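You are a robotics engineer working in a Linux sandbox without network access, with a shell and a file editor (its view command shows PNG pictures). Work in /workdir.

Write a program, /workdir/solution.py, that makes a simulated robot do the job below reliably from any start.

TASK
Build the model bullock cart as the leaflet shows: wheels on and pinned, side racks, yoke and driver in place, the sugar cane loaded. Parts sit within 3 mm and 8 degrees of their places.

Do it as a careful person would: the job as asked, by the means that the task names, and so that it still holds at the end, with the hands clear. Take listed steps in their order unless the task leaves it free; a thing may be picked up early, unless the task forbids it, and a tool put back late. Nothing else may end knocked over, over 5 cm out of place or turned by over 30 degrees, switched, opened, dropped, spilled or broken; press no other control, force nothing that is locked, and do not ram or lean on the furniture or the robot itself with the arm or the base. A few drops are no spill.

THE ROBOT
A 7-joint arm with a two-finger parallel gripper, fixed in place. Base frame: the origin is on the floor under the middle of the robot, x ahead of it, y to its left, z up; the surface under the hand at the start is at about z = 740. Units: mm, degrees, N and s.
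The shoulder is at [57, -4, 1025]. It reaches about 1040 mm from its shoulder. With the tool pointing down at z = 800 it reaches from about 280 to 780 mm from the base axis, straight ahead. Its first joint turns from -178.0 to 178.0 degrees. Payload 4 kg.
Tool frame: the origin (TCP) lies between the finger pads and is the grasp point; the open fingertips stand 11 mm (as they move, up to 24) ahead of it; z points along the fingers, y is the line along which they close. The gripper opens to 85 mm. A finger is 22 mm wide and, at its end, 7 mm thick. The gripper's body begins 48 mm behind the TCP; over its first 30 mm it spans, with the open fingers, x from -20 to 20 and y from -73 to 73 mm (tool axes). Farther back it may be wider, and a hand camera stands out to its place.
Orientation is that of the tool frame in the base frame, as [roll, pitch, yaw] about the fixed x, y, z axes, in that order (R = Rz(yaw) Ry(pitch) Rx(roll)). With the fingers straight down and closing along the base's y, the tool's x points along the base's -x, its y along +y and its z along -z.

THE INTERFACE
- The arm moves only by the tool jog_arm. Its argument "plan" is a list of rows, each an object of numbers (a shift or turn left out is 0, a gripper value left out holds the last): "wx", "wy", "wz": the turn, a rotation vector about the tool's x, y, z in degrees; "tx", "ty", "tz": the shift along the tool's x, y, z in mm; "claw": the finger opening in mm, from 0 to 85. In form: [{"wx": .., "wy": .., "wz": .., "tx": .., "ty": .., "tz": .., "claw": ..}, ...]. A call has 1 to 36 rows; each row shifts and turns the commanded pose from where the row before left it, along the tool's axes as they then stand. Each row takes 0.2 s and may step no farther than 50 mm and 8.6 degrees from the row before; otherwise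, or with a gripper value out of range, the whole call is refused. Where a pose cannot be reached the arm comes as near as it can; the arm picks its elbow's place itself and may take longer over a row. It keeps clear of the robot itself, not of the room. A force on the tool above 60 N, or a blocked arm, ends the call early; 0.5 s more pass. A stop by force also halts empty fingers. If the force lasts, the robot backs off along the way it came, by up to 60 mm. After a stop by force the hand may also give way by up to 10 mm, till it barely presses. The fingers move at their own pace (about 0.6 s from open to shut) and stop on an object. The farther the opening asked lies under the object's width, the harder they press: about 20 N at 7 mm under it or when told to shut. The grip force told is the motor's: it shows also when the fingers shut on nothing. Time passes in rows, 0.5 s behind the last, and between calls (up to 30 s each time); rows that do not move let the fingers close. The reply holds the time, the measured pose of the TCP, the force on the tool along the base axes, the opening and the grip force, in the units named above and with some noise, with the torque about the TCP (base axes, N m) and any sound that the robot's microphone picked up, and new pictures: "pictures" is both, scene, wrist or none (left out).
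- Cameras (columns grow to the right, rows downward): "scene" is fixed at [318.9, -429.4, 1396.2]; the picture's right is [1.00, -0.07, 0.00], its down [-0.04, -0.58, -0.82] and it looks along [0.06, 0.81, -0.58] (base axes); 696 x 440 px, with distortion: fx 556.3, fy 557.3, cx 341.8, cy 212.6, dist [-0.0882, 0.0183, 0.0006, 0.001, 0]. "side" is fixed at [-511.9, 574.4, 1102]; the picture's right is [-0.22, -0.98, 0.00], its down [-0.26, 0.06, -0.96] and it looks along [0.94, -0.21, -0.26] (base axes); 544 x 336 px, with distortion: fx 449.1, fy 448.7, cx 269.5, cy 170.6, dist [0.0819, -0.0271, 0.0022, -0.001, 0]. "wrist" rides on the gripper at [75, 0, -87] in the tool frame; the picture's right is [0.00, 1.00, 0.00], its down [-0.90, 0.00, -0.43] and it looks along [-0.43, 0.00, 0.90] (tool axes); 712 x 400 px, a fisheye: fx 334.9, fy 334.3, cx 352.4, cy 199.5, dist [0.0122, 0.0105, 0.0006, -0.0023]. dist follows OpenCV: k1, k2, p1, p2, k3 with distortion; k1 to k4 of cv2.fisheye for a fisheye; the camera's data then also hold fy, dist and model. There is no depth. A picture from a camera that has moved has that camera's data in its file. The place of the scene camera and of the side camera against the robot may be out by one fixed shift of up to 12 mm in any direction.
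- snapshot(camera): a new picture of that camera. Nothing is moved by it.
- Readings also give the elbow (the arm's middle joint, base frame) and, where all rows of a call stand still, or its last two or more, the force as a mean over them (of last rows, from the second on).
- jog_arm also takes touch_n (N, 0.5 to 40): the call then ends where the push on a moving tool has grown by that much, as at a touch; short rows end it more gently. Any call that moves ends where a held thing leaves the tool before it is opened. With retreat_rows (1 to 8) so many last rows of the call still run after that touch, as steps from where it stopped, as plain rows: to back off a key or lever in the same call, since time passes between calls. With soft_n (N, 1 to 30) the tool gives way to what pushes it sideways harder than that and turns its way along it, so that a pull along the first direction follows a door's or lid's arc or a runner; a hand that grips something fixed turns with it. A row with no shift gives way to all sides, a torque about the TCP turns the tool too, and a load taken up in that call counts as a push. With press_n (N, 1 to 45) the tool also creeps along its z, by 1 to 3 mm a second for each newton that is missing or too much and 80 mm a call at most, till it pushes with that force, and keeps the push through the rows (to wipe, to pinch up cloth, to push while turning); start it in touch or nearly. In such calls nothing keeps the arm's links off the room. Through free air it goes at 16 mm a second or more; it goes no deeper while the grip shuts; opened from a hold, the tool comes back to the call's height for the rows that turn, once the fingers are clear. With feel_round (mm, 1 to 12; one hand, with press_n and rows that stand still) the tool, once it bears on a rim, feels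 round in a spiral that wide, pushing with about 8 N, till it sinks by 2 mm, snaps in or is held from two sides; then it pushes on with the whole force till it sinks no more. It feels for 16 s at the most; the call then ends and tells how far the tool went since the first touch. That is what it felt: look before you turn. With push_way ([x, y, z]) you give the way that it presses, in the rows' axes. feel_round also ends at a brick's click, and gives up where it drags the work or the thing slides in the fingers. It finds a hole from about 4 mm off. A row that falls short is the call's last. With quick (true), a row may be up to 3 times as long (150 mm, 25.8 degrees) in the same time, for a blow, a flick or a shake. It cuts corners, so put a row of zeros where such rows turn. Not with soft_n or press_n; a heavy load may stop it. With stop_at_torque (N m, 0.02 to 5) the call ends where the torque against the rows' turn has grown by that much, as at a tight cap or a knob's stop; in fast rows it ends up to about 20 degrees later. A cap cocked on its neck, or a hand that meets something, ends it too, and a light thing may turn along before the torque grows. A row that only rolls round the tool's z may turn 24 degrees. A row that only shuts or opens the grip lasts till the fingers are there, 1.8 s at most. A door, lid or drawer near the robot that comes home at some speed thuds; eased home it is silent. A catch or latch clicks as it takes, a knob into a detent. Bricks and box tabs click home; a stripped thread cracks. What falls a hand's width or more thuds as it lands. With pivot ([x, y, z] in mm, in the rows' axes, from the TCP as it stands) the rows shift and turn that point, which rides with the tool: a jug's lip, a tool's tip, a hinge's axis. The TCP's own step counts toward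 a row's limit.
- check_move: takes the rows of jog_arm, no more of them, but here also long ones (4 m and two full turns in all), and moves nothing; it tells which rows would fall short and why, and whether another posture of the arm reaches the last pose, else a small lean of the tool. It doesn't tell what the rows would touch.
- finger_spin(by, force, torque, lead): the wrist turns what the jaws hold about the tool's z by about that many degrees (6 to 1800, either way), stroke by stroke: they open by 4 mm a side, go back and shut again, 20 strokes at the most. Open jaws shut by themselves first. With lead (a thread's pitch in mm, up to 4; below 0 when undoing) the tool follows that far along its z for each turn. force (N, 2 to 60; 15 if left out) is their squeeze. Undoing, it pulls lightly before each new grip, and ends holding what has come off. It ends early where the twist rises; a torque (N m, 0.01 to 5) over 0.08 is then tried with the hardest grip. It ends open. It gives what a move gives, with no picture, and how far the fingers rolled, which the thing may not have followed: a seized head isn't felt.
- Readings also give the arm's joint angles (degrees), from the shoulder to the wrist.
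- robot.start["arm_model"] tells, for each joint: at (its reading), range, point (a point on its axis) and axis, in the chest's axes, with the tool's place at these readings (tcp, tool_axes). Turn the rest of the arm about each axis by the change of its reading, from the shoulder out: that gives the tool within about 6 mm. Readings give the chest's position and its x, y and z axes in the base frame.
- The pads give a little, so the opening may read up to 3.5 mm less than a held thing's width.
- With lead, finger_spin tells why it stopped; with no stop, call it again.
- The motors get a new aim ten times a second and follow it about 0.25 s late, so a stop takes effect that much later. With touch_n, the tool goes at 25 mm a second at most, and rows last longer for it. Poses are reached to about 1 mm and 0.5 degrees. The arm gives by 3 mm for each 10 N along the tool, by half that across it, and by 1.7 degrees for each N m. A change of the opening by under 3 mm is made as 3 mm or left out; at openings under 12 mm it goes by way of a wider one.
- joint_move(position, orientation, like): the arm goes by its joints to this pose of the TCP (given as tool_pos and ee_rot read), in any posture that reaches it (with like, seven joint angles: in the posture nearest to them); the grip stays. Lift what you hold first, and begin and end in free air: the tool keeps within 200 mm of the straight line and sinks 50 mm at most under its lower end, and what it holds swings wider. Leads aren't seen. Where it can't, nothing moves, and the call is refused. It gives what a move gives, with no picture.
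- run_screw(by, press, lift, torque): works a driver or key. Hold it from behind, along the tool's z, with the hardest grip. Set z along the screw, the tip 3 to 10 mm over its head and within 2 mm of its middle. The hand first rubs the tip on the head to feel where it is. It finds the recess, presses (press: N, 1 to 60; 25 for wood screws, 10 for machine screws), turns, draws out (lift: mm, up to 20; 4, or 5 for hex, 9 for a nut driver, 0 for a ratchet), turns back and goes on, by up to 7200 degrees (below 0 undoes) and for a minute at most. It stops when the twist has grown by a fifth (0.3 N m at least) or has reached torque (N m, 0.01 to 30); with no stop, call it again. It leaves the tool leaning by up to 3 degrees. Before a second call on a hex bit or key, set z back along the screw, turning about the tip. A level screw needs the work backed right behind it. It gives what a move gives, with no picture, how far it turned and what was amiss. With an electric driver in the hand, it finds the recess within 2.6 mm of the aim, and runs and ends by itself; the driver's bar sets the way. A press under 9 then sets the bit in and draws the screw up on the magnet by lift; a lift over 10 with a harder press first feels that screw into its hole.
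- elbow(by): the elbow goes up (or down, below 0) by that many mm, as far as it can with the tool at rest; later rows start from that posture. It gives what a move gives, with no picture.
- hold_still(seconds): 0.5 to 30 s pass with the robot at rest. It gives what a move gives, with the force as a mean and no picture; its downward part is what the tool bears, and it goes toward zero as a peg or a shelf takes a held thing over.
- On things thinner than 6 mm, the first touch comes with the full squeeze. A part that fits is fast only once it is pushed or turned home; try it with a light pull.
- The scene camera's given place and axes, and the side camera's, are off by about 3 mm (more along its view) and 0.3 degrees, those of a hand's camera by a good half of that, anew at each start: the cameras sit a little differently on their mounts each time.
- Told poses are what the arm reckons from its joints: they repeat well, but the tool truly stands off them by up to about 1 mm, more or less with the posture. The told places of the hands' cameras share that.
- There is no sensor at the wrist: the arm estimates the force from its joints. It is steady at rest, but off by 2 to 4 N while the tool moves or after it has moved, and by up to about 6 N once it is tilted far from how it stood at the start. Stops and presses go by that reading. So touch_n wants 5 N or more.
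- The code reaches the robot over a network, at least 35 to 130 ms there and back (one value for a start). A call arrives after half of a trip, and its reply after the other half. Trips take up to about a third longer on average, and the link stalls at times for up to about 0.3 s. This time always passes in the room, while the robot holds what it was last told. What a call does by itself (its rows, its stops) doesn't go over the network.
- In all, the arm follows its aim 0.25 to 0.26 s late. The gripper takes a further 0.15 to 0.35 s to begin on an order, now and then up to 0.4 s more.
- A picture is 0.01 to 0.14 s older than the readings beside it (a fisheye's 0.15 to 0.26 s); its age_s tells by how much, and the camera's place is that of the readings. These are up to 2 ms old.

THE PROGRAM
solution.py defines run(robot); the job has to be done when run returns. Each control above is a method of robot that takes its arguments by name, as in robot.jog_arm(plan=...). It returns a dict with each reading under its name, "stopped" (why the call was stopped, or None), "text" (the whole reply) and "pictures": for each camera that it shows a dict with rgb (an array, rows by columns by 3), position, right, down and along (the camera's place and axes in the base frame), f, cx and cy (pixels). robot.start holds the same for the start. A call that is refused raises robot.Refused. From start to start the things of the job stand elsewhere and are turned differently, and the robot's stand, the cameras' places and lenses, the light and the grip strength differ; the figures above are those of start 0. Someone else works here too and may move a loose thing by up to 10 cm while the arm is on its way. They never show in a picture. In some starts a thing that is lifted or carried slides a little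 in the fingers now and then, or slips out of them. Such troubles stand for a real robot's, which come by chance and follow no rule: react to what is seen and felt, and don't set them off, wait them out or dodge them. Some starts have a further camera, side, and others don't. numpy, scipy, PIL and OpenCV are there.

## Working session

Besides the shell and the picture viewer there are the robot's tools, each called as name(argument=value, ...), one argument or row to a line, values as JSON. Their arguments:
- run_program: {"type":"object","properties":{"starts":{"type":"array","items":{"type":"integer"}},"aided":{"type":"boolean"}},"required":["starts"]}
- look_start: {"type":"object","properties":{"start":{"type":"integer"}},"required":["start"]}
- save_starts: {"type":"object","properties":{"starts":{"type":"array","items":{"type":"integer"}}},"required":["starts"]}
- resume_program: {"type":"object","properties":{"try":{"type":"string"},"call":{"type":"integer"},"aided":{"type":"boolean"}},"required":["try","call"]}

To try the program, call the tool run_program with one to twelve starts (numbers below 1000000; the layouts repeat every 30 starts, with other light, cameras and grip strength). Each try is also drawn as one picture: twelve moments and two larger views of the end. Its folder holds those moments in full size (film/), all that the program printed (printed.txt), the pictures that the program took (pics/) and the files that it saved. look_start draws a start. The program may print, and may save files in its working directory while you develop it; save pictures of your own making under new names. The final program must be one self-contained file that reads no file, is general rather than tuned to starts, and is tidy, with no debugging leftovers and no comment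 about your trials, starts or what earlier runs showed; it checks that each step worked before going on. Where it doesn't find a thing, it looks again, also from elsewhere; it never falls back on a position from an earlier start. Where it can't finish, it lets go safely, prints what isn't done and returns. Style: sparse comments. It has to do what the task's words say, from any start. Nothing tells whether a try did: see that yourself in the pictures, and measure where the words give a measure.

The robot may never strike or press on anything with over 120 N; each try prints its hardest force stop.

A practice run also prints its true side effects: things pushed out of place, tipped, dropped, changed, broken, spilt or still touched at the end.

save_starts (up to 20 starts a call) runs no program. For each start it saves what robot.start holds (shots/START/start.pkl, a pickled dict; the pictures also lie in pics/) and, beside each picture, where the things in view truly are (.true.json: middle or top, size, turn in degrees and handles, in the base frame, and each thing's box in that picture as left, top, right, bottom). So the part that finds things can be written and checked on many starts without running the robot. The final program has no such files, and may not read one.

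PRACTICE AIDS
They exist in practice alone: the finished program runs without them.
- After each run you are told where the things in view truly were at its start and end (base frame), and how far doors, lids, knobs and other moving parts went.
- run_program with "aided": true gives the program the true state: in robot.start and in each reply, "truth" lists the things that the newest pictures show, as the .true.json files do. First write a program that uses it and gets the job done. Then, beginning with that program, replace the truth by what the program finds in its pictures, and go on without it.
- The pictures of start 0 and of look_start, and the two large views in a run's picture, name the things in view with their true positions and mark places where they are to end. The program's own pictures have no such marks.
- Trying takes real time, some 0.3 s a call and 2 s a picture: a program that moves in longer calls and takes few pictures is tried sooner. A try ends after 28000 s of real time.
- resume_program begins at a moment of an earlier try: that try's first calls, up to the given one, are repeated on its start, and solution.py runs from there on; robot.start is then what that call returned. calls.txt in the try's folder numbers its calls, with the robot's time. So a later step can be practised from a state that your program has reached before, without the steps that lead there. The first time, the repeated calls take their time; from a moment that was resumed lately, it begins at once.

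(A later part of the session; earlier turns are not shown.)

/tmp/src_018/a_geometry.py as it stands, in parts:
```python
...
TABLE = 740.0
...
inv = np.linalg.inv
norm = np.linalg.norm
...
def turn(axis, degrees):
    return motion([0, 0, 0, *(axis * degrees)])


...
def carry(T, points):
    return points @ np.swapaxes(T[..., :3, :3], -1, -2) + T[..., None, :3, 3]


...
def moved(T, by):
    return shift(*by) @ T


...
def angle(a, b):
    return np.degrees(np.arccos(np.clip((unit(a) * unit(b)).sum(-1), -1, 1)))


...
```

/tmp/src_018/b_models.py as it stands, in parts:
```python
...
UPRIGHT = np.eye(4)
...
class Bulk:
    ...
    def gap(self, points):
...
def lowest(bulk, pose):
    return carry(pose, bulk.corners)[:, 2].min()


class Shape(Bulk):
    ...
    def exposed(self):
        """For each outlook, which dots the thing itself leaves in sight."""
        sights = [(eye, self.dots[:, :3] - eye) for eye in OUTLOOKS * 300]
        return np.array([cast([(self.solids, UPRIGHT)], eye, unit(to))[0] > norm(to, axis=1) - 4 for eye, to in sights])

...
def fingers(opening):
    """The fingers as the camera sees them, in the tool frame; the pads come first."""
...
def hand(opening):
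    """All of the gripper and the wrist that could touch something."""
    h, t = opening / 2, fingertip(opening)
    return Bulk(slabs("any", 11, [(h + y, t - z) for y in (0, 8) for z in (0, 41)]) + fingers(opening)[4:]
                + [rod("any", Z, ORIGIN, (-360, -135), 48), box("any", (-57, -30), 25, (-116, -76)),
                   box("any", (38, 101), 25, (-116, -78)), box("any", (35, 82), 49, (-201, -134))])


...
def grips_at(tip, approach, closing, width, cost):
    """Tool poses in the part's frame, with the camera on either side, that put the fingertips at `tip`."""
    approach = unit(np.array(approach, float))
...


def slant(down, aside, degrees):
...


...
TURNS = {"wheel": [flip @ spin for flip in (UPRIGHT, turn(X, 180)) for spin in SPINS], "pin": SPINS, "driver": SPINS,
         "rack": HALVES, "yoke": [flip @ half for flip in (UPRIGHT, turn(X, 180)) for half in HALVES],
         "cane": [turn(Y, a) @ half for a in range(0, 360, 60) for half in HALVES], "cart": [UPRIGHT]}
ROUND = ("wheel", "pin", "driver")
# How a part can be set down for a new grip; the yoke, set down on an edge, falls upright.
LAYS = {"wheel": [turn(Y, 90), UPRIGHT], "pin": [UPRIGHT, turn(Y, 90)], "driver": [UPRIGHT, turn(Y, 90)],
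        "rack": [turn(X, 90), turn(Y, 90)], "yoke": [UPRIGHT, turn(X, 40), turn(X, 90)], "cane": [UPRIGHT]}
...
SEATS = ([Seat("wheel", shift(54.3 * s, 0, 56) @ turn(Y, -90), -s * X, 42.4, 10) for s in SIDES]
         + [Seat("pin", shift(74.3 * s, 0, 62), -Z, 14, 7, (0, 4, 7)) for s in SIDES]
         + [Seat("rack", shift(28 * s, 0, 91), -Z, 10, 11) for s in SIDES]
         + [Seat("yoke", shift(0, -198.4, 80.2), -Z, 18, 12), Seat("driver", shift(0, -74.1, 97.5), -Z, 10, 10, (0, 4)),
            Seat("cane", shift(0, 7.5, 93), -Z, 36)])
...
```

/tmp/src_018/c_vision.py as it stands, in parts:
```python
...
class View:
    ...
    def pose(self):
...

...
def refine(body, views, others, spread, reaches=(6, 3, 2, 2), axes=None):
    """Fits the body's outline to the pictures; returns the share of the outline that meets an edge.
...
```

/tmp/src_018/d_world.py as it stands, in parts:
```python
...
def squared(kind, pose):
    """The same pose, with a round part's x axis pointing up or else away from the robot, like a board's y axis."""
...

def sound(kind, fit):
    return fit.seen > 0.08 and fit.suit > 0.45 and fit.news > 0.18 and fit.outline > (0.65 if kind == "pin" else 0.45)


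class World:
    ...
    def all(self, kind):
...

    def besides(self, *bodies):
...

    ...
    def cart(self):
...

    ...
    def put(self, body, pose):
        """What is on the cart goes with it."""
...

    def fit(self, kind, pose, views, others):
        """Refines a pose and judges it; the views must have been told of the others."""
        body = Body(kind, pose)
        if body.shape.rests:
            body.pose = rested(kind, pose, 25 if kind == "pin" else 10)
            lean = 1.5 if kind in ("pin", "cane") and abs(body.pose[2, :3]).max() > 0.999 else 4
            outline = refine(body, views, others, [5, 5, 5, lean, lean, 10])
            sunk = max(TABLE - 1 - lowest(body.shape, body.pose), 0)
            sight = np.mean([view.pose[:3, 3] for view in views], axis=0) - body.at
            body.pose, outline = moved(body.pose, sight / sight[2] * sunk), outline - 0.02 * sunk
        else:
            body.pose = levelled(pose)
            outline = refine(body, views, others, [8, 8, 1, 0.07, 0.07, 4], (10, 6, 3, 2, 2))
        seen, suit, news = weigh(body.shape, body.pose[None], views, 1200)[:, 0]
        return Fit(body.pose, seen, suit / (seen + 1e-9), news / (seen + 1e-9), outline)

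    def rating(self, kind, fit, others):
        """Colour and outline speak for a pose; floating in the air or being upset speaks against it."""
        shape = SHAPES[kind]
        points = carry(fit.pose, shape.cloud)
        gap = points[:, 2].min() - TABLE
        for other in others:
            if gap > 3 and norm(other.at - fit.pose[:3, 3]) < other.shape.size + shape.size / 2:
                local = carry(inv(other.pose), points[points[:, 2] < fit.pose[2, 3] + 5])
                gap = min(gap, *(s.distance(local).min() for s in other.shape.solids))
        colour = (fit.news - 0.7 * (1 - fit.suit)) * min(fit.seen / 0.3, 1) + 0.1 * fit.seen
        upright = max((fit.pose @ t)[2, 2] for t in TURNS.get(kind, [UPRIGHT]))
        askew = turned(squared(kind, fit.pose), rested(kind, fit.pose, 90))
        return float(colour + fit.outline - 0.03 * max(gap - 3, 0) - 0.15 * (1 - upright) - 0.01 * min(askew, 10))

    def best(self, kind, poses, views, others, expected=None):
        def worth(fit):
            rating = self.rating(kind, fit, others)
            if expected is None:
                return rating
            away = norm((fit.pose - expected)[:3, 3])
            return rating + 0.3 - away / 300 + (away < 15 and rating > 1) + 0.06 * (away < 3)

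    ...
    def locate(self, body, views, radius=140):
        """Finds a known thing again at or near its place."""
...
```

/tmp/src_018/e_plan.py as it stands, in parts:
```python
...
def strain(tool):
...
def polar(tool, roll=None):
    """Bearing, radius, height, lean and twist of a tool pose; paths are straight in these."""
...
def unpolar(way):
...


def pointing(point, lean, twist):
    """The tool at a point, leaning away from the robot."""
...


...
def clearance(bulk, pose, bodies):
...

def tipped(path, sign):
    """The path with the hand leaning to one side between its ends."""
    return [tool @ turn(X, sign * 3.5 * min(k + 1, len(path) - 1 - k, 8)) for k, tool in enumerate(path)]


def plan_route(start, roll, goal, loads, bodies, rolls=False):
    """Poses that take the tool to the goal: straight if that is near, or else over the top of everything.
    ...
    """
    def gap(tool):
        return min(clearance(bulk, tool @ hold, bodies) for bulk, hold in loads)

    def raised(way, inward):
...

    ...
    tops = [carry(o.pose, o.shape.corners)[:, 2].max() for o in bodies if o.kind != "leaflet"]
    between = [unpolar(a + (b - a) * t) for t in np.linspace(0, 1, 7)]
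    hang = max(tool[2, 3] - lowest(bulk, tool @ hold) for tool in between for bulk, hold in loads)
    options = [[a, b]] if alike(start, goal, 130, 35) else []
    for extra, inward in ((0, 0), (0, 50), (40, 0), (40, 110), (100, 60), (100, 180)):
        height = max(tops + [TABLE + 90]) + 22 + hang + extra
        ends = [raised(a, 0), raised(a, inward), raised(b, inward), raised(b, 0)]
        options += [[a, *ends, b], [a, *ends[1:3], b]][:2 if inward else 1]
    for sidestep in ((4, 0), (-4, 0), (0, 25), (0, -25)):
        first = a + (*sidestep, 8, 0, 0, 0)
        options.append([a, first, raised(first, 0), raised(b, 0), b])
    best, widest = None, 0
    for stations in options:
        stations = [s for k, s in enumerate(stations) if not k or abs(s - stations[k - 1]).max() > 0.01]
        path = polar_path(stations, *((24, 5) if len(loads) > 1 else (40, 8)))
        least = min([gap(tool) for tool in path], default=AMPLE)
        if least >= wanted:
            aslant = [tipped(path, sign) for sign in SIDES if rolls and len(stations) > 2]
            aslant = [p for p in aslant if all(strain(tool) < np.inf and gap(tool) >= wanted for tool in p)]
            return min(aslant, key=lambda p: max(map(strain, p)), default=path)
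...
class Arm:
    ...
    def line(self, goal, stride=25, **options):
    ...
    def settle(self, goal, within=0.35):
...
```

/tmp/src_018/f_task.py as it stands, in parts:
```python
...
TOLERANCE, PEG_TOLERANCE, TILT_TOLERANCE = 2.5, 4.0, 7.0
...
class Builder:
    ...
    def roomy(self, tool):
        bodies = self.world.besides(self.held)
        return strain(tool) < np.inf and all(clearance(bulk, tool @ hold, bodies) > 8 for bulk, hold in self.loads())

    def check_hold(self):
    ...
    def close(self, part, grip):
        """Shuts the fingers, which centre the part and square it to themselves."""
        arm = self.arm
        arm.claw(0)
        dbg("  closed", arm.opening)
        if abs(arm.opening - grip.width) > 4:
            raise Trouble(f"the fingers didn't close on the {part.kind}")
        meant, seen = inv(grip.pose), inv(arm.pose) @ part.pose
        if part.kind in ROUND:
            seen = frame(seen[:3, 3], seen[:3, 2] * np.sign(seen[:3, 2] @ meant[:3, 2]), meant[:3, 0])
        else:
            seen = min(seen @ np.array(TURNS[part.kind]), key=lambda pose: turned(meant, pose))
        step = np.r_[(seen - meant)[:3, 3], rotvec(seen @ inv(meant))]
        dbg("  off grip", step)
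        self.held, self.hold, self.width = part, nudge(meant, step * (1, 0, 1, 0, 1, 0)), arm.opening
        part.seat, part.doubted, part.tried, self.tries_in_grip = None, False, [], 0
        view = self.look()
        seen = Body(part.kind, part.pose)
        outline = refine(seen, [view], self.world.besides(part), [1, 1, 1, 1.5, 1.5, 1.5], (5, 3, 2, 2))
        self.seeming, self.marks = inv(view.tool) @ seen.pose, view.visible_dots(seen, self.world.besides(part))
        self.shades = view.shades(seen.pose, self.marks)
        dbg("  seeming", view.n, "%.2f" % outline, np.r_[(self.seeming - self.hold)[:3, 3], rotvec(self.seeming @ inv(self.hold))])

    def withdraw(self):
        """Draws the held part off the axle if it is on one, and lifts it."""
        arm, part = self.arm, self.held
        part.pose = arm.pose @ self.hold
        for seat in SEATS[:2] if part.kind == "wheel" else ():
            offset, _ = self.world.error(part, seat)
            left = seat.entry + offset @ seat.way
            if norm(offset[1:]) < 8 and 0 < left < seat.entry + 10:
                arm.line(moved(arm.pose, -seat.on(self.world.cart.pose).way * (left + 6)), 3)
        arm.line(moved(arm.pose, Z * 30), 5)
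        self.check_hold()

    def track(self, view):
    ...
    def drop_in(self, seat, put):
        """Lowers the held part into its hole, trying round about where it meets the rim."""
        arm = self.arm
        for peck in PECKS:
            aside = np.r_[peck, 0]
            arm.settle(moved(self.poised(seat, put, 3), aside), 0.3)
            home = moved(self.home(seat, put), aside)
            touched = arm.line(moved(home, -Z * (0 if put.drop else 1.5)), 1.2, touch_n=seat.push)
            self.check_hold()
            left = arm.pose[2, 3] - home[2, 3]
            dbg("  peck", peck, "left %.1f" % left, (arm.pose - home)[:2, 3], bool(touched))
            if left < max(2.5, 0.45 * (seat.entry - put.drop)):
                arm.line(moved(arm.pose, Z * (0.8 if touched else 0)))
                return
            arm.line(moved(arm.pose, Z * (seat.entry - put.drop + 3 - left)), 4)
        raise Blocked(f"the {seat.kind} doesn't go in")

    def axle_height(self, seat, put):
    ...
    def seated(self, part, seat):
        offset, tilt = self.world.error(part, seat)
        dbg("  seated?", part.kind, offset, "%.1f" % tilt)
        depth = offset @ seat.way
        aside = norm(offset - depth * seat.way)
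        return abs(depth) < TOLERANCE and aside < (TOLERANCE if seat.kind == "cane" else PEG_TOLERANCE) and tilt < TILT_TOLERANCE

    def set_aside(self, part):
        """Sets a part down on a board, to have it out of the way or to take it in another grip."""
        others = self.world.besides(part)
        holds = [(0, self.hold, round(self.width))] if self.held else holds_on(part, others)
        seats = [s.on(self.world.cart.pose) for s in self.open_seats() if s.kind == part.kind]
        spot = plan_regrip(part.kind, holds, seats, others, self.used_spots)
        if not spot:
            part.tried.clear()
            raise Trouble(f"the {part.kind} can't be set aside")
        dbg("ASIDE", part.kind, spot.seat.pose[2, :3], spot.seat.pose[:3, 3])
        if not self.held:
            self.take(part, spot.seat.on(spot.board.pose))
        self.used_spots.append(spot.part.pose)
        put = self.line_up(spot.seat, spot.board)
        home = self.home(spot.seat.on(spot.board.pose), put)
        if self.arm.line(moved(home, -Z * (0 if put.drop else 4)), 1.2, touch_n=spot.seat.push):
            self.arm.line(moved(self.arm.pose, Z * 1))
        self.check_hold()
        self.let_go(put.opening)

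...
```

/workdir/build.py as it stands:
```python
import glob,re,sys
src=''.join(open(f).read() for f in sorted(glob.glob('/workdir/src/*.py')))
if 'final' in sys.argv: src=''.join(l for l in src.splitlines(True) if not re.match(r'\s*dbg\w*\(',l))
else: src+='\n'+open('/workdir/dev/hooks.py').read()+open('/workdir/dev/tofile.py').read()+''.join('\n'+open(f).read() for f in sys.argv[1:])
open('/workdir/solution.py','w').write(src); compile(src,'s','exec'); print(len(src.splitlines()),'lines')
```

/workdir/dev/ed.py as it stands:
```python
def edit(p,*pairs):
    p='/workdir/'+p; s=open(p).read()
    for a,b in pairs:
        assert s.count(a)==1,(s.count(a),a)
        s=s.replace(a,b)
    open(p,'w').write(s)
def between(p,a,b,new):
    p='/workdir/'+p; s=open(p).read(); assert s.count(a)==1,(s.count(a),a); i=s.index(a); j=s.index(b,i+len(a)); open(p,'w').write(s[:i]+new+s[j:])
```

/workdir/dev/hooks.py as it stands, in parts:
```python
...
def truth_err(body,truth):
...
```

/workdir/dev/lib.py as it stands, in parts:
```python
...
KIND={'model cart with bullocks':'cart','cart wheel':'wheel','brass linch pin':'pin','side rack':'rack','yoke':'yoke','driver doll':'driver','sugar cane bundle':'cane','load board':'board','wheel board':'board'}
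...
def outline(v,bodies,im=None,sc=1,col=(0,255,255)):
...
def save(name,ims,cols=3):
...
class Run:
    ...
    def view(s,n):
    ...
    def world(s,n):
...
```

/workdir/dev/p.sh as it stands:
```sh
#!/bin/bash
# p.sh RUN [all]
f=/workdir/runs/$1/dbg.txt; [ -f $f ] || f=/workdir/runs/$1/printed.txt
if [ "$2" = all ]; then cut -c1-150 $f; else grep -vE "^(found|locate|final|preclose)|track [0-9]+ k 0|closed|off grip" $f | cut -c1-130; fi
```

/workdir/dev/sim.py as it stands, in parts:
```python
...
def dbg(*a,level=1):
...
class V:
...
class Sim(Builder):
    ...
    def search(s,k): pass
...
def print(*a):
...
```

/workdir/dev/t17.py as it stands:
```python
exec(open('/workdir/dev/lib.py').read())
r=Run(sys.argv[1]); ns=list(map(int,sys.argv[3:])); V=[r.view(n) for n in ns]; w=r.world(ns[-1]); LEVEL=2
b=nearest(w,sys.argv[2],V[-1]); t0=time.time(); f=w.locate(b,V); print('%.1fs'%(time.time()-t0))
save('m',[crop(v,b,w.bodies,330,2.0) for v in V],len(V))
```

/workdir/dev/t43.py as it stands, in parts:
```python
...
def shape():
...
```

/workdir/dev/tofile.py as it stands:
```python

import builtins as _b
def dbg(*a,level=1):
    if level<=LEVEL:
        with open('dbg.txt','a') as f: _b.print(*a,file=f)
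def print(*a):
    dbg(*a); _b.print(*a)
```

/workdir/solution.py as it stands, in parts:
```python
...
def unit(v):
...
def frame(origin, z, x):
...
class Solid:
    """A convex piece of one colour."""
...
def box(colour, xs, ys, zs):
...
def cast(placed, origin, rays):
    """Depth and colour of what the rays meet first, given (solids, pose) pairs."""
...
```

```bash
cd /workdir; export OMP_NUM_THREADS=1 OPENBLAS_NUM_THREADS=1; cat > /tmp/a.py <<'E'
exec(open('/workdir/dev/lib.py').read())
LEVEL=0
r=Run('018_start220'); e=r.log[25]; w=r.world(26); O=w.besides(w.held); T=e['tool']
loads=[(hand(round(e['opening'])),UPRIGHT),(w.held.shape,e['hold'])]
print((inv(w.cart.pose)@T@e['hold']).round(1)); print((inv(w.cart.pose)@T).round(1))
for dz in range(-30,90,10): print(dz,[round(float(clearance(b,moved(T,Z*dz)@h,O)),1) for b,h in loads])
a=polar(T)
for s in ((4,0),(-4,0),(0,25),(0,-25)):
    print(s,[[round(float(clearance(b,unpolar(a+(*s,8+dz,0,0,0))@h,O)),1) for b,h in loads] for dz in (0,24,48)])
save('m',[outline(r.view(n),r.world(n).bodies) for n in (22,24,26,27)],2)
E
python /tmp/a.py
```

```text
[[  -0.9    0.5    0.   -58.5]
 [  -0.5   -0.9   -0.2 -261.3]
 [  -0.1   -0.2    1.    35.2]
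 [   0.     0.     0.     1. ]]
[[  -0.6   -0.5    0.6  -66. ]
 [  -0.2    0.9    0.5 -271.4]
 [  -0.8    0.2   -0.6   64.1]
 [   0.     0.     0.     1. ]]
-30 [0.7, -9.2]
-20 [4.1, 0.5]
-10 [1.4, 3.9]
0 [1.4, -3.6]
10 [1.4, -12.6]
20 [1.4, -12.6]
30 [1.5, -14.8]
40 [6.6, -14.8]
50 [11.7, -7.6]
60 [11.7, 0.7]
70 [20.0, 8.6]
80 [20.0, 12.6]
(4, 0) [[20.0, 1.5], [20.0, 1.7], [20.0, 1.4]]
(-4, 0) [[-11.5, -10.6], [-6.9, -10.8], [6.0, -5.0]]
(0, 25) [[6.0, -8.5], [4.7, -12.8], [11.7, -5.9]]
(0, -25) [[16.5, 0.5], [16.7, 0.4], [20.0, 1.2]]
```

View /workdir/pics/m.png

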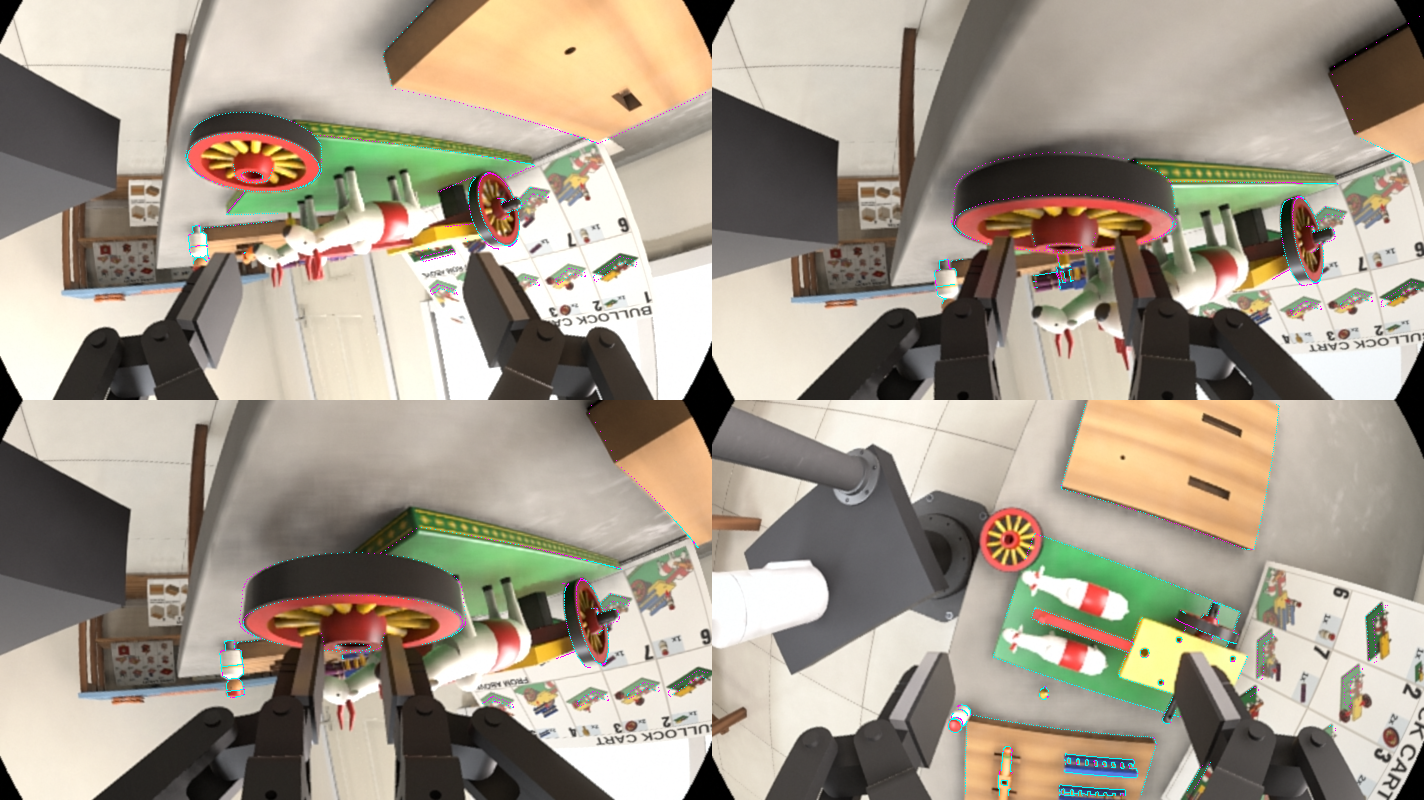

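```bash
cd /workdir; export OMP_NUM_THREADS=1 OPENBLAS_NUM_THREADS=1; cat > /tmp/a.py <<'E'
exec(open('/workdir/dev/lib.py').read())
LEVEL=0
r=Run('018_start220'); e=r.log[25]; w=r.world(26); O=w.besides(w.held); T=e['tool']; goal=r.log[38]['tool']
loads=[(hand(round(e['opening'])),UPRIGHT),(w.held.shape,e['hold'])]
pp=polar_path
def polar_path(st,*a):
    p=pp(st,*a); g=[round(float(min(clearance(b,t@h,O) for b,h in loads))) for t in p]; print(g[:12],min(g)); return p
try: plan_route(T,-1,goal,loads,O)
except Trouble as t: print(t)
E
python /tmp/a.py
```

```text
[-14, -10, 9, 20, 20, 20, 20, 20, 20, 20, 20, 20] -14
[-14, -10, 9, 20, 20, 20, 20, 20, 20, 20, 20, 20] -14
[-11, -6, 4, 20, 20, 20, 20, 20, 20, 20, 20, 20] -11
[-13, -11, 8, 20, 20, 20, 20, 20, 20, 20, 20, 20] -13
[-13, -11, 8, 20, 20, 20, 20, 20, 20, 20, 20, 20] -13
[-9, 0, 9, 20, 20, 20, 20, 20, 20, 20, 20, 20] -9
[-13, -13, 5, 20, 20, 20, 20, 20, 20, 20, 20, 20] -13
[-12, -9, 8, 20, 20, 20, 20, 20, 20, 20, 20, 20] -12
[-13, -13, 5, 20, 20, 20, 20, 20, 20, 20, 20, 20] -13
[-7, 4, 15, 20, 20, 20, 20, 20, 20, 20, 20, 20] -7
[-6, 2, 2, 2, 18, 20, 20, 20, 20, 20, 20, 20] -6
[-8, -11, -11, -6, 9, 20, 20, 20, 20, 20, 20, 20] -11
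[-7, -9, -13, -7, 9, 20, 20, 20, 20, 20, 20, 20] -13
[-7, 0, 0, 0, 20, 20, 20, 20, 20, 20, 20, 20] -7
there is no free way for the hand
```

```bash
cd /workdir; for r in 226 235 234; do echo == $r; dev/p.sh 018_start$r all | grep -vE "^(found|final|locate (cart|board))|closed|off grip|track [0-9]+ k 0" | grep -B9 -A9 "no grip" | cut -c1-125; done; echo == 236;  dev/p.sh 018_start236 all | grep -vE "^(found|final|locate (board))|closed|off grip" | grep -B9 -A9 "isn't free" | cut -c1-125
```

```text
== 226
locate pin 35,36 [409.9 568.  753.4] 0.35 0.93 0.93 0.98 err [ 0.9 -0.  -0.6] tilt 0/0
PICK pin call 107 t 497 grip 1 open 28 slope 0 roll -109 cost 5
preclose pin 35,36,37 [409.9 567.7 754.1] 0.54 0.93 0.93 0.99 err [ 0.9 -0.3  0.1] tilt 0/0
  seeming 38 0.77 [-0.2 -0.   0.3 -0.7 -0.5 -0. ]
PUT pin call 119 drop 0 open 24 slope 1 roll -97 cost 29
  peck [0. 0.] left 0.8 [ 0.6 -0. ] False
locate pin 42,43 [446.2 534.7 802. ] 0.36 0.80 0.65 0.89 err [1.2 0.7 0. ] tilt 2/5
  seated? pin [ 0.5  1.1 -0.2] 1.7
locate pin 44,45 [129.8 618.3 758.1] 0.32 0.82 0.69 0.98 err [-0.2  0.3 -1.9] tilt 0/0
Trying again: no grip suits the pin
locate pin 49,50 [129.8 617.5 760. ] 0.31 0.93 0.84 0.97 err [-0.2 -0.5  0. ] tilt 0/0
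locate pin 51,52 [130.3 618.  757.5] 0.29 0.85 0.69 0.96 err [ 0.3  0.  -2.5] tilt 0/0
PICK pin call 150 t 646 grip 1 open 28 slope 0 roll -5 cost 53
preclose pin 51,52,53 [130.2 618.  759.1] 0.47 0.87 0.74 0.84 err [ 0.2 -0.  -0.9] tilt 0/0
  seeming 54 0.86 [-0.3  0.   0.2  0.1  0.2  0. ]
  track 55 k 2 2.17/2.15 [-0.  -0.  -0.3  0.  -0.  -0. ] err [ 0.5  0.3 -1.4] tilt 0/0
  track 56 k 1 1.90/1.88 [-0.  -0.  -0.4  0.  -0.  -0. ] err [-0.   0.2 -1.3] tilt 0/0
PUT pin call 162 drop 0 open 24 slope 0 roll 83 cost 31
  peck [0. 0.] left -0.4 [-1.   0.1] False
== 235
  push 16.6 gained 16.0 [-0.1 -0.4 -0.2]
locate wheel 28,29 [534.6 467.9 796.4] 0.28 0.78 0.68 0.97 err [0.6 0.9 1.4] tilt 90/12
  seated? wheel [-0.9 -0.1 -1. ] 0.1
locate pin 30,31 [211.4 559.8 761.2] 0.28 0.99 0.88 0.99 err [-0.6  0.8  1.2] tilt 0/0
PICK pin call 96 t 451 grip 0 open 28 slope 0 roll 39 cost 12
preclose pin 30,31,32 [211.6 559.8 761.2] 0.45 0.87 0.75 0.92 err [-0.4  0.8  1.2] tilt 0/0
  seeming 33 0.87 [ 0.   0.1  0.1 -0.1  0.1 -0. ]
Trying again: the pin slipped out of the fingers
locate pin 38,39 [398.2 538.7 764.1] 0.50 0.87 0.65 0.91 err [-0.8  0.7 -1.9] tilt 89/90
Trying again: no grip suits the pin
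locate pin 43,44 [461.3 645.3 754.9] 0.29 0.96 0.96 0.99 err [0.3 2.3 0.9] tilt 0/0
PICK pin call 131 t 583 grip 5 open 17 slope 32 roll -56 cost 153
preclose pin 43,44,45 [461.1 645.1 755.8] 0.41 0.95 0.95 0.98 err [0.1 2.1 1.8] tilt 2/0
  seeming 46 0.83 [-0.2 -0.2 -0.2 -0.1  0.1 -0. ]
  track 47 k 9 2.08/2.08 [-1.8 -0.   2.9  0.   0.  -0. ] err [0.7 1.9 1.6] tilt 1/1
  SLID
PUT pin call 149 drop 0 open 24 slope 31 roll -103 cost 32
  peck [0. 0.] left -1.3 [ 0.5 -0.5] False
locate pin 50,51 [520.8 481.8 803.8] 0.34 0.86 0.54 0.83 err [-0.2  1.8  1.8] tilt 1/7
== 234
  seeming 43 0.97 [-0.6 -0.3  0.3  0.7 -0.1  0. ]
PUT wheel call 137 drop 0 open 24 slope 0 roll 0 cost 13
  touch-down -0.5 True
  push 7.0 gained 7.3 [-0.   0.4 -0. ]
  push 21.0 gained 20.6 [-0.3 -0.4 -0.1]
  push 17.1 gained 17.5 [ 0.1  0.  -0.3]
locate wheel 50,51 [445.1 424.1 794.4] 0.25 0.70 0.57 0.97 err [ 0.1  1.1 -0.6] tilt 90/55
  seated? wheel [ 0.8 -0.3 -1.4] 0.1
locate pin 52,53 [196.7 472.  754.9] 0.32 0.83 0.66 0.84 err [ -4.3  -8.  -11.1] tilt 0/90
Trying again: no grip suits the pin
locate pin 57,58 [141.2 488.5 757.3] 0.33 0.99 0.83 0.94 err [ 0.2  0.5 -2.7] tilt 0/0
PICK pin call 171 t 803 grip 1 open 28 slope 0 roll 84 cost 45
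preclose pin 57,58,59 [140.3 488.5 760.2] 0.49 0.99 0.81 0.91 err [-0.7  0.5  0.2] tilt 0/0
  seeming 60 0.65 [-0.2  0.1  0.3  0.  -0.1  0. ]
PUT pin call 188 drop 0 open 24 slope 0 roll -75 cost 25
  peck [0. 0.] left 0.2 [ 0.5 -0. ] False
locate pin 64,65 [431.6 439.7 801.4] 0.36 0.86 0.66 0.79 err [ 0.6  1.7 -0.6] tilt 2/6
  seated? pin [ 0.2  1.3 -0.8] 1.8
locate pin 66,67 [200.7 480.4 766.4] 0.51 0.98 0.85 0.93 err [-0.3  0.4  0.4] tilt 91/90
== 236
  peck [0. 0.] left 0.3 [ 0.  -0.1] False
locate pin 38,39 [398.3 621.6 801.6] 0.25 0.97 0.91 0.83 err [ 1.3  0.6 -0.4] tilt 1/4
locate cart 38,39 [465.5 589.9 740.1] 0.58 0.85 0.80 0.97 err [ 1.9 -0.1  0. ] tilt 0/0
  seated? pin [ 0.   0.9 -0.5] 0.9
locate pin 40,41 [259.1 582.9 753.1] 0.36 0.95 0.89 0.97 err [-0.9  0.9 -0.9] tilt 0/0
PICK pin call 133 t 598 grip 7 open 21 slope 45 roll 147 cost 62
preclose pin 40,41,42 [259.2 582.8 753.3] 0.48 0.97 0.91 0.84 err [-0.8  0.8 -0.7] tilt 1/0
  seeming 43 0.63 [ 0.9  0.   0.2 -0.1 -1.3 -0.2]
  track 44 k 9 2.07/1.98 [-1.  0.  1. -0. -0.  0.] err [ 0.4  0.5 -0. ] tilt 1/3
Trying again: the way for the pin isn't free
ASIDE pin [0. 0. 1.] [  0.  -15.   33.7]
  track 45 k 1 1.94/1.82 [ 0.1  0.  -0.6 -0.  -0.  -0. ] err [ 0.4 -0.1 -0.1] tilt 35/39
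  track 46 k 1 2.07/1.90 [-1.  -0.   0.1  0.  -5.4  0. ] err [ 0.1 -0.5 -1. ] tilt 0/4
  SLID
PUT pin call 152 drop 0 open 24 slope 45 roll 82 cost 27
locate pin 47,48 [210.4 718.3 772. ] 0.30 0.99 0.90 0.98 err [-0.6  0.3 -2. ] tilt 0/0
PICK pin call 160 t 749 grip 5 open 28 slope 32 roll 81 cost 14
preclose pin 47,48,49 [210.7 718.5 773.5] 0.42 0.99 0.90 0.91 err [-0.3  0.5 -0.5] tilt 1/0
  seeming 50 0.93 [ 0.3 -0.1 -0.3 -0.  -0.1 -0.1]
```

```bash
cd /workdir; export OMP_NUM_THREADS=1 OPENBLAS_NUM_THREADS=1; python - <<'E'
exec(open('/workdir/dev/ed.py').read())
edit('src/e_plan.py',('''    for sidestep in ((4, 0), (-4, 0), (0, 25), (0, -25)):
        first = a + (*sidestep, 8, 0, 0, 0)
        options.append([a, first, raised(first, 0), raised(b, 0), b])
''',''),
('''def tipped(path, sign):''','''def load_gap(tool, loads, bodies):
    return min(clearance(bulk, tool @ hold, bodies) for bulk, hold in loads)


def plan_lift(tool, loads, bodies):
    """Tool poses that lift a part: straight up, or first out from under what hangs over it."""
    def free(shifts, room):
        return all(load_gap(moved(tool, by), loads, bodies) > room for by in shifts)

    for distance, heading in [(0, 0), *product((15, 30, 45), range(0, 360, 45))]:
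        aside = turn(Z, heading)[:3, 0] * distance
        steps = [10 * Z, 10 * Z + aside] if distance else []
        if free([aside + Z * up for up in (30, 45, 60, 80)], 0.3 + distance / 8) and free([by + aside / 2 for by in steps[:1]] + steps[1:], 0.3):
            return [moved(tool, by) for by in steps + [aside + 30 * Z]]
    return [moved(tool, 30 * Z)]


def tipped(path, sign):'''),
('''    def gap(tool):
        return min(clearance(bulk, tool @ hold, bodies) for bulk, hold in loads)
''','''    def gap(tool):
        return load_gap(tool, loads, bodies)
'''))
between('src/e_plan.py','    def free(shifts, room):','def tipped','''    def gap(shifts):
        return min(load_gap(moved(tool, by), loads, bodies) for by in shifts)

    column = np.outer((30, 45, 60, 80), Z)
    for distance, heading in product((15, 30, 45) if gap(column) < 0 else (), range(0, 360, 45)):
        aside = turn(Z, heading)[:3, 0] * distance
        if gap(aside + column) > 3 and gap([10 * Z + aside / 2, 10 * Z + aside]) > 0.5:
            return [moved(tool, by) for by in (10 * Z, 10 * Z + aside, 30 * Z + aside)]
    return [moved(tool, 30 * Z)]


''')
edit('src/f_task.py',('''        bodies = self.world.besides(self.held)
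        return strain(tool) < np.inf and all(clearance(bulk, tool @ hold, bodies) > 8 for bulk, hold in self.loads())
''','''        return strain(tool) < np.inf and load_gap(tool, self.loads(), self.world.besides(self.held)) > 8
'''),
('''        arm.line(moved(arm.pose, Z * 30), 5)
        self.check_hold()
''','''        for tool in plan_lift(arm.pose, self.loads(), self.world.besides(part)):
            arm.line(tool, 5)
        self.check_hold()
'''),
('''                arm.line(moved(arm.pose, Z * (0.8 if touched else 0)))
                return
''','''                arm.line(moved(arm.pose, Z * (0.8 if touched else 0)))
                if seat.kind == "cane":  # no hole guides it
                    arm.settle(moved(home, Z * (arm.pose - home)[2, 3]))
                return
'''),
('''        return abs(depth) < TOLERANCE and aside < (TOLERANCE if seat.kind == "cane" else PEG_TOLERANCE) and tilt < TILT_TOLERANCE
''','''        play = TOLERANCE if seat.kind == "cane" else PEG_TOLERANCE
        return -TOLERANCE < depth < 2 * TOLERANCE and aside < play and tilt < TILT_TOLERANCE
'''),
('(0 if put.drop else 4)','(0 if put.drop else 8)'))
edit('src/d_world.py',('''def sound(kind, fit):''','''def sinking(body, others):
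    """How deep a part would reach into the table, or into a board but for its pegs."""
    corners = carry(body.pose, body.shape.corners)
    floor = np.full(len(corners), TABLE)
    for board in (b for b in others if b.kind == "board" and body.kind != "wheel"):
        over = (abs(carry(inv(board.pose), corners)[:, :2]) < (116, 136)).all(1)
        floor[over] += 20 - (PEGS.get(body.kind, 0) if body.pose[2, 2] > 0.95 else 0)
    return (floor - corners[:, 2]).max()


def sound(kind, fit):'''),
('sunk = max(TABLE - 1 - lowest(body.shape, body.pose), 0)','sunk = max(sinking(body, others) - 0.7, 0)'))
edit('src/b_models.py',('ROUND = ("wheel", "pin", "driver")\n','ROUND = ("wheel", "pin", "driver")\nPEGS = {"pin": 13.7, "rack": 9.7, "driver": 10}\n'))
E
cat > /tmp/a.py <<'E'
exec(open('/workdir/dev/lib.py').read())
LEVEL=0
r=Run('018_start220'); e=r.log[24]; w=r.world(25); O=w.besides(w.held); T=e['tool']; goal=r.log[38]['tool']
loads=[(hand(round(e['opening'])),UPRIGHT),(w.held.shape,r.log[25]['hold'])]
P=plan_lift(T,loads,O); print([((p-T)[:3,3]@w.cart.pose[:3,:3]).round() for p in P]); print(len(plan_route(P[-1],-1,goal,loads,O)))
E
python /tmp/a.py; (python dev/t51.py pin 018_start226 018_start235 018_start236 > /tmp/r1.txt &  python dev/t51.py pin 018_start234 018_start238 018_start212 > /tmp/r2.txt; wait); cat /tmp/r1.txt /tmp/r2.txt | sed -E 's/askew \S+//; s/[0-9]\.[0-9]{2} [0-9]\.[0-9]{2} [0-9]\.[0-9]{2} //g' | cut -c10-200 | awk '{print}' | python -c "
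import sys,re
for l in sys.stdin:
    e=re.findall(r'err \[([^]]*)\]',l)
    if len(e)!=2 or e[0].split()!=e[1].split() and max(abs(float(a)-float(b)) for a,b in zip(e[0].split(),e[1].split()))>0.6 or max(abs(float(a)) for a in e[0].split())>2.4: print(l,end='')
"; tail -n +26 /tmp/simdrop.txt | cut -c1-230
```

```text
[array([-0.,  0., 10.]), array([-21., -21.,  10.]), array([-21., -21.,  30.])]
34
226 locate [44, 45] 0.98 err [ 0.1  0.6 -0.4] tilt 0/0  | was 0.98 err [-0.2  0.3 -1.9] tilt 0/0
226 locate [51, 52] 0.94 err [ 0.1  0.8 -0.7] tilt 0/0  | was 0.96 err [ 0.3  0.  -2.5] tilt 0/0
235 locate [38, 39] 0.91 err [-0.7  1.1 -0.8] tilt 89/90  | was 0.91 err [-0.8  0.7 -1.9] tilt 89/90
235 locate [43, 44] 0.87 err [-0.8  1.3 -0.8] tilt 90/90  | was 0.99 err [0.3 2.3 0.9] tilt 0/0
234 locate [52, 53] 0.76 err [-3.8 -6.3 -6.7] tilt 0/90  | was 0.84 err [ -4.3  -8.  -11.1] tilt 0/90
234 locate [57, 58] 0.89 err [-0.5  0.5 -0.7] tilt 0/0  | was 0.94 err [ 0.2  0.5 -2.7] tilt 0/0
238 locate [50, 51] 0.87 err [-0.   1.4  1.2] tilt 0/0  | was 0.90 err [-0.1  1.   0.3] tilt 0/0
238 locate [137, 138] 0.80 err [ 1.1  0.1 -3. ] tilt 1/7  | was 0.80 err [ 1.1  0.1 -3. ] tilt 1/7
212 locate [39, 40] 0.91 err [-1.1  1.2 -0.5] tilt 0/0  | was 0.89 err [-1.   0.9 -1.6] tilt 0/0
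15:2 ok 89s pics 104 unreach 0  | ASIDE wheel[-1,0,0]; wheel:g5/31°/+16; DROP driver [117.0, -49.0, 33.0]; ASIDE driver[-1,0,0]; driver:g19/0°/+16; driver:g11/32°/+16; put driver d0 c77
18:2 ok 26s pics 76 unreach 0  | pin:g4/31°/+16; driver:g10/31°/+16
21:2 ok 51s pics 113 unreach 6  | ASIDE wheel[-1,0,0]; wheel:g5/31°/+16; ASIDE wheel[-1,0,0]; wheel:g4/32°/+16; DROP driver [341.0, -246.0, 12.0]; driver:g2/65°/+16; ASIDE cane[0,0,1]
```

```bash
cd /workdir; export OMP_NUM_THREADS=1 OPENBLAS_NUM_THREADS=1; dev/p.sh 018_start234 all | grep -E "^found pin|slipped" | cut -c1-130; python dev/t17.py 018_start234 pin 52 53; ps aux | grep sim.py | head -3
```

```text
found pin 1,2,3,4,5 [139.5 488.1 759.4] 0.26 1.00 0.84 0.97 err [-1.5  0.1 -0.6] tilt 0/0
found pin 1,2,3,4,5 [388.3 456.8 754.6] 0.41 0.82 0.75 0.92 err [-1.7  0.8  0.6] tilt 0/0
Trying again: the pin slipped out of the fingers
found pin 29,30,31 [196.8 474.7 761.6] 0.42 0.97 0.84 0.75 err [-4.2 -5.3 -4.4] tilt 0/90
Trying again: the wheel slipped out of the fingers
Trying again: the cane slipped out of the fingers
pin [([200.1, 480.4, 765.2], 90, 0.51, 0.89, 0.62, 0.87, 1.31), ([200.1, 480.4, 765.2], 90, 0.51, 0.89, 0.62, 0.84, 1.28), ([197.7, 475.3, 773.3], 179, 0.35, 0.78, 0.59, 0.48, 0.64), ([197.7, 475.3, 773.4], 179, 0.35, 0.78, 0.59, 0.44, 0.61), ([197.2, 473.7, 759.3], 0, 0.34, 0.82, 0.67, 0.72, 1.3), ([197.2, 473.8, 759.3], 0, 0.33, 0.83, 0.64, 0.73, 1.28), ([198.0, 474.8, 759.3], 0, 0.33, 0.84, 0.69, 0.5, 1.1), ([197.9, 474.6, 759.3], 0, 0.33, 0.85, 0.68, 0.55, 1.16), ([198.0, 474.7, 760.0], 0, 0.33, 0.85, 0.68, 0.51, 1.11), ([198.0, 474.8, 760.1], 0, 0.33, 0.85, 0.68, 0.49, 1.1), ([197.1, 473.6, 759.3], 0, 0.33, 0.82, 0.63, 0.78, 1.31), ([197.2, 473.6, 759.3], 0, 0.33, 0.82, 0.63, 0.78, 1.31)]
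locate pin 52,53 [197.2 473.6 759.3] 0.33 0.82 0.63 0.78 err [-3.8 -6.4 -6.7] tilt 0/90
1.0s
agent     9683  0.0  0.0   4320  2672 ?        S    21:42   0:00 grep sim.py
```

View /workdir/pics/m.png

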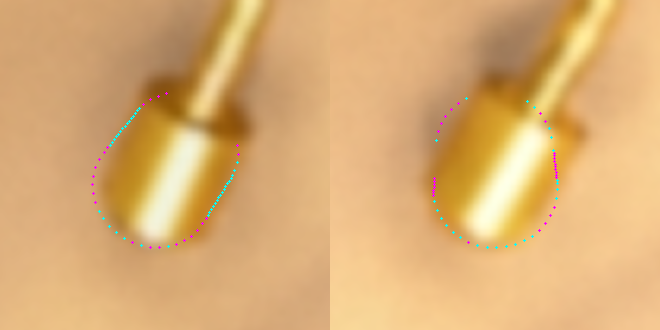

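```bash
cd /workdir; export OMP_NUM_THREADS=1 OPENBLAS_NUM_THREADS=1; pkill -f xargs; pkill -f sim.py; python - <<'E'
exec(open('/workdir/dev/ed.py').read())
edit('src/d_world.py',('''        """Colour and outline speak for a pose; floating in the air or being upset speaks against it."""''','''        """Colour and outline speak for a pose; floating in the air or being askew speaks against it."""'''),
('''        upright = max((fit.pose @ t)[2, 2] for t in TURNS.get(kind, [UPRIGHT]))
        askew''','''        askew'''),
(''' - 0.15 * (1 - upright) - 0.01''',''' - 0.01'''),
('''            rating = self.rating(kind, fit, others)
            if expected is None:
''','''            upset = 1 - max((fit.pose @ t)[2, 2] for t in TURNS.get(kind, [UPRIGHT]))
            rating = self.rating(kind, fit, others) - (0.15 if expected is None else 0.04) * upset
            if expected is None:
'''))
E
cat > dev/t52.py <<'E'
exec(open('/workdir/dev/lib.py').read())
import re
# replays every close locate of a run; prints the bad ones
name=sys.argv[1]; kinds=sys.argv[2].split(','); r=Run(name); LEVEL=0; n=0
for l in open(r.dir+'/dbg.txt'):
    m=re.match(r'locate (\w+) (\d+,\d+) .*err',l)
    if not m or m[1] not in kinds: continue
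    kind=m[1]; ns=list(map(int,m[2].split(','))); V=[r.view(n) for n in ns]; w=r.world(ns[-1]); 
    if not w.all(kind): continue
    for o in w.bodies: o.pose=squared(o.kind,o.pose)
    was=np.array(re.search(r'\[([^]]*)\]',l)[1].split(),float); b=min(w.all(kind),key=lambda o:norm(o.at-was)); f=w.locate(b,V); n+=1
    t=min([t for t in V[-1].truth if KIND.get(t['name'])==kind],key=lambda t:norm(t['centre']-b.at)); tilt=angle(b.pose[:3,2],Z)
    d=abs(min(tilt,180-tilt)-min(t['tilt'],180-t['tilt'])) if kind not in('wheel','cane') else 0
    if not f or norm(b.at-t['centre'])>3.5 or d>9: print(name,kind,ns,'NONE' if not f else '%.2f'%f[4],truth_err(b,V[-1].truth),'| was',l.split('] ',1)[1].strip()[15:70],flush=True)
print(name,n,end='; ')
E
ls runs | grep -E "^(016|018)" | timeout 560 xargs -P2 -I{} python dev/t52.py {} pin,yoke,driver
```

```text
016_start121 12; 016_start124 12; 016_start126 pin [60, 61] NONE err [ 5.  -1.5 -4.3] tilt 0/90 | was -1.5 -4.3] tilt 0/90
016_start128 9; 016_start126 19; 016_start129 10; 016_start131 9; 016_start132 11; 016_start133 10; 016_start134 14; 016_start137 0; 016_start135 10; 016_start138 9; 018_start212 14; 018_start220 9; 018_start229 9; 018_start226 11; 018_start232 9; 018_start233 9; 018_start235 14; 018_start234 16; 018_start236 10; 018_start238 12; 018_start239 9; 
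```

```bash
cd /workdir; export OMP_NUM_THREADS=1 OPENBLAS_NUM_THREADS=1; python build.py final; awk 'length>120{print FILENAME":"FNR": "length}' solution.py | wc -l; awk 'length>120{print FNR": "$0}' solution.py; python -m pyflakes solution.py 2>&1 | head; python - <<'E'
import ast,re,collections
src=open('/workdir/solution.py').read(); t=ast.parse(src)
names=collections.Counter(re.findall(r'[A-Za-z_]\w*',src))
print([n for n,c in names.items() if c==1 and re.search(r'(def |class )%s\b|^%s\b'%(n,n),src,re.M)])
for f in ast.walk(t):
    if isinstance(f,ast.FunctionDef):
        st={n.id for n in ast.walk(f) if isinstance(n,ast.Name) and isinstance(n.ctx,ast.Store)}|{a.arg for a in f.args.args}; ld={n.id for n in ast.walk(f) if isinstance(n,ast.Name) and isinstance(n.ctx,ast.Load)}
        if st-ld-{'_','self'}: print(f.name,st-ld)
E
```

```text
1940 lines
14
286:     solids = [Solid("green", carry(lean, np.array([(x, y, z + up) for x, z in ends for y in (-0.5, 0) for up in (0, 10)])))
288:     solids += [Solid("any", carry(lean, box("any", 212, (0, 4), (0, 299)).corners)), box("any", 150, (10, 140), (0, 12))]
427:         grips["cane"] += grips_at((0, y, -9 + abs(degrees) / 8), slant(-Z, -Y, degrees), X, 33, abs(degrees) / 2 + y - 59)
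433:         grips["yoke"] += grips_at(x * X + (2.5 - lean / 12) * down, slant(down, -X, lean), np.cross(down, X), 13, 50 + lean)
512:             camera.mount = inv(tool) @ frame(picture["position"], np.array(picture["along"]), np.array(picture["right"]))
551:             usual = (cv2.blur(self.rgb * weight[..., None], window) + 0.01) / (cv2.blur(weight, window) + 1e-4)[..., None]
594:         u, v = np.clip(k[..., 0], margin, self.size[0] - 1 - margin), np.clip(k[..., 1], margin, self.size[1] - 1 - margin)
627:         seen *= inside & (distance < self.depth[at] + 5) & shape.exposed[outlook, :count] & ((suit > 0.5) | ~self.blown[at])
797:     """Round the doll's head at the height of its eyes, per degree of bearing: how dark a spot is there, and how well seen."""
933:             likely += [self.cart.pose @ s.pose for s in SEATS if s.kind == kind and all(b.seat is not s for b in others)]
1094:             gap = min(gap, bulk.gap(carry(relative, body.shape.cloud)), body.shape.gap(carry(inv(relative), bulk.corners)))
1418:         return np.mean(cast(placed + [(fingers(round(self.arm.opening)), tool)], eye, unit(to))[0] > norm(to, axis=1) - 2)
1442:         return max((pointing(thing.at, lean, twist) for lean in (45, 30, 15, 0) for twist in range(-135, 136, 45)), key=worth)
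1653:         """Touches the held wheel down on the table; returns the tool's height that sets the bore level with the axle."""
python3.13: No module named pyflakes
['Everything']
close {'outline'}
```

```bash
cd /workdir; export OMP_NUM_THREADS=1 OPENBLAS_NUM_THREADS=1; python - <<'E'
exec(open('/workdir/dev/ed.py').read())
edit('src/b_models.py',('''    solids = [Solid("green", carry(lean, np.array([(x, y, z + up) for x, z in ends for y in (-0.5, 0) for up in (0, 10)])))
              for line in lower_edges for ends in zip(line, line[1:])]
    solids += [Solid("any", carry(lean, box("any", 212, (0, 4), (0, 299)).corners)), box("any", 150, (10, 140), (0, 12))]
    return Shape(solids, 8, "green")
''','''    strips = [[(x, y, z + up) for x, z in ends for y in (-0.5, 0) for up in (0, 10)]
              for line in lower_edges for ends in zip(line, line[1:])]
    solids = [Solid("green", carry(lean, np.array(strip))) for strip in strips]
    solids += [Solid("any", carry(lean, box("any", 212, (0, 4), (0, 299)).corners))]
    return Shape(solids + [box("any", 150, (10, 140), (0, 12))], 8, "green")
'''),
('''        grips["cane"] += grips_at((0, y, -9 + abs(degrees) / 8), slant(-Z, -Y, degrees), X, 33, abs(degrees) / 2 + y - 59)
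''','''        tip = (0, y, -9 + abs(degrees) / 8)
        grips["cane"] += grips_at(tip, slant(-Z, -Y, degrees), X, 33, abs(degrees) / 2 + y - 59)
'''),
('''        grips["yoke"] += grips_at(x * X + (2.5 - lean / 12) * down, slant(down, -X, lean), np.cross(down, X), 13, 50 + lean)
''','''        tip = x * X + (2.5 - lean / 12) * down
        grips["yoke"] += grips_at(tip, slant(down, -X, lean), np.cross(down, X), 13, 50 + lean)
'''))
edit('src/c_vision.py',('''            camera.mount = inv(tool) @ frame(picture["position"], np.array(picture["along"]), np.array(picture["right"]))
''','''            camera.mount = inv(tool) @ frame(*(np.array(picture[key]) for key in ("position", "along", "right")))
'''),
('''            usual = (cv2.blur(self.rgb * weight[..., None], window) + 0.01) / (cv2.blur(weight, window) + 1e-4)[..., None]
''','''            total, count = cv2.blur(self.rgb * weight[..., None], window), cv2.blur(weight, window)
            usual = (total + 0.01) / (count + 1e-4)[..., None]
'''),
('''        u, v = np.clip(k[..., 0], margin, self.size[0] - 1 - margin), np.clip(k[..., 1], margin, self.size[1] - 1 - margin)
''','''        u, v = (np.clip(k[..., axis], margin, self.size[axis] - 1 - margin) for axis in (0, 1))
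'''),
('''        seen *= inside & (distance < self.depth[at] + 5) & shape.exposed[outlook, :count] & ((suit > 0.5) | ~self.blown[at])
''','''        seen *= inside & (distance < self.depth[at] + 5) & shape.exposed[outlook, :count]
        seen *= (suit > 0.5) | ~self.blown[at]
'''),
('''Round the doll's head at the height of its eyes, per degree of bearing: how dark a spot is there, and how well seen.''','''Per degree round the doll's head at the height of its eyes: how dark a spot is there, and how well seen.'''))
edit('src/d_world.py',('''            likely += [self.cart.pose @ s.pose for s in SEATS if s.kind == kind and all(b.seat is not s for b in others)]
''','''            taken = [b.seat for b in others]
            likely += [self.cart.pose @ seat.pose for seat in SEATS if seat.kind == kind and seat not in taken]
'''))
edit('src/e_plan.py',('''            gap = min(gap, bulk.gap(carry(relative, body.shape.cloud)), body.shape.gap(carry(inv(relative), bulk.corners)))
''','''            gap = min(gap, bulk.gap(carry(relative, body.shape.cloud)),
                      body.shape.gap(carry(inv(relative), bulk.corners)))
'''))
edit('src/f_task.py',('''        return np.mean(cast(placed + [(fingers(round(self.arm.opening)), tool)], eye, unit(to))[0] > norm(to, axis=1) - 2)
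''','''        depth, _ = cast(placed + [(fingers(round(self.arm.opening)), tool)], eye, unit(to))
        return np.mean(depth > norm(to, axis=1) - 2)
'''),
('''        return max((pointing(thing.at, lean, twist) for lean in (45, 30, 15, 0) for twist in range(-135, 136, 45)), key=worth)
''','''        return max((pointing(thing.at, *way) for way in product((45, 30, 15, 0), range(-135, 136, 45))), key=worth)
'''),
('''Touches the held wheel down on the table; returns the tool's height that sets the bore level with the axle.''','''Touches the held wheel down on the table; returns the tool's height at which its bore meets the axle.'''),
('''        outline = refine(seen, [view], self.world.besides(part), [1, 1, 1, 1.5, 1.5, 1.5], (5, 3, 2, 2))''','''        refine(seen, [view], self.world.besides(part), [1, 1, 1, 1.5, 1.5, 1.5], (5, 3, 2, 2))'''),
('''view.n, "%.2f" % outline, np.r_''','''view.n, np.r_'''))
E
python build.py final; awk 'length>120{print FNR": "$0}' solution.py; grep -n dbg solution.py; T=200 python dev/sim.py 10 | cut -c1-200; cp solution.py /tmp/final_019.py
```

```text
1948 lines
10 ok 32s pics 86 unreach 0  | ASIDE wheel[-1,0,0]; wheel:g6/51°/+16
```

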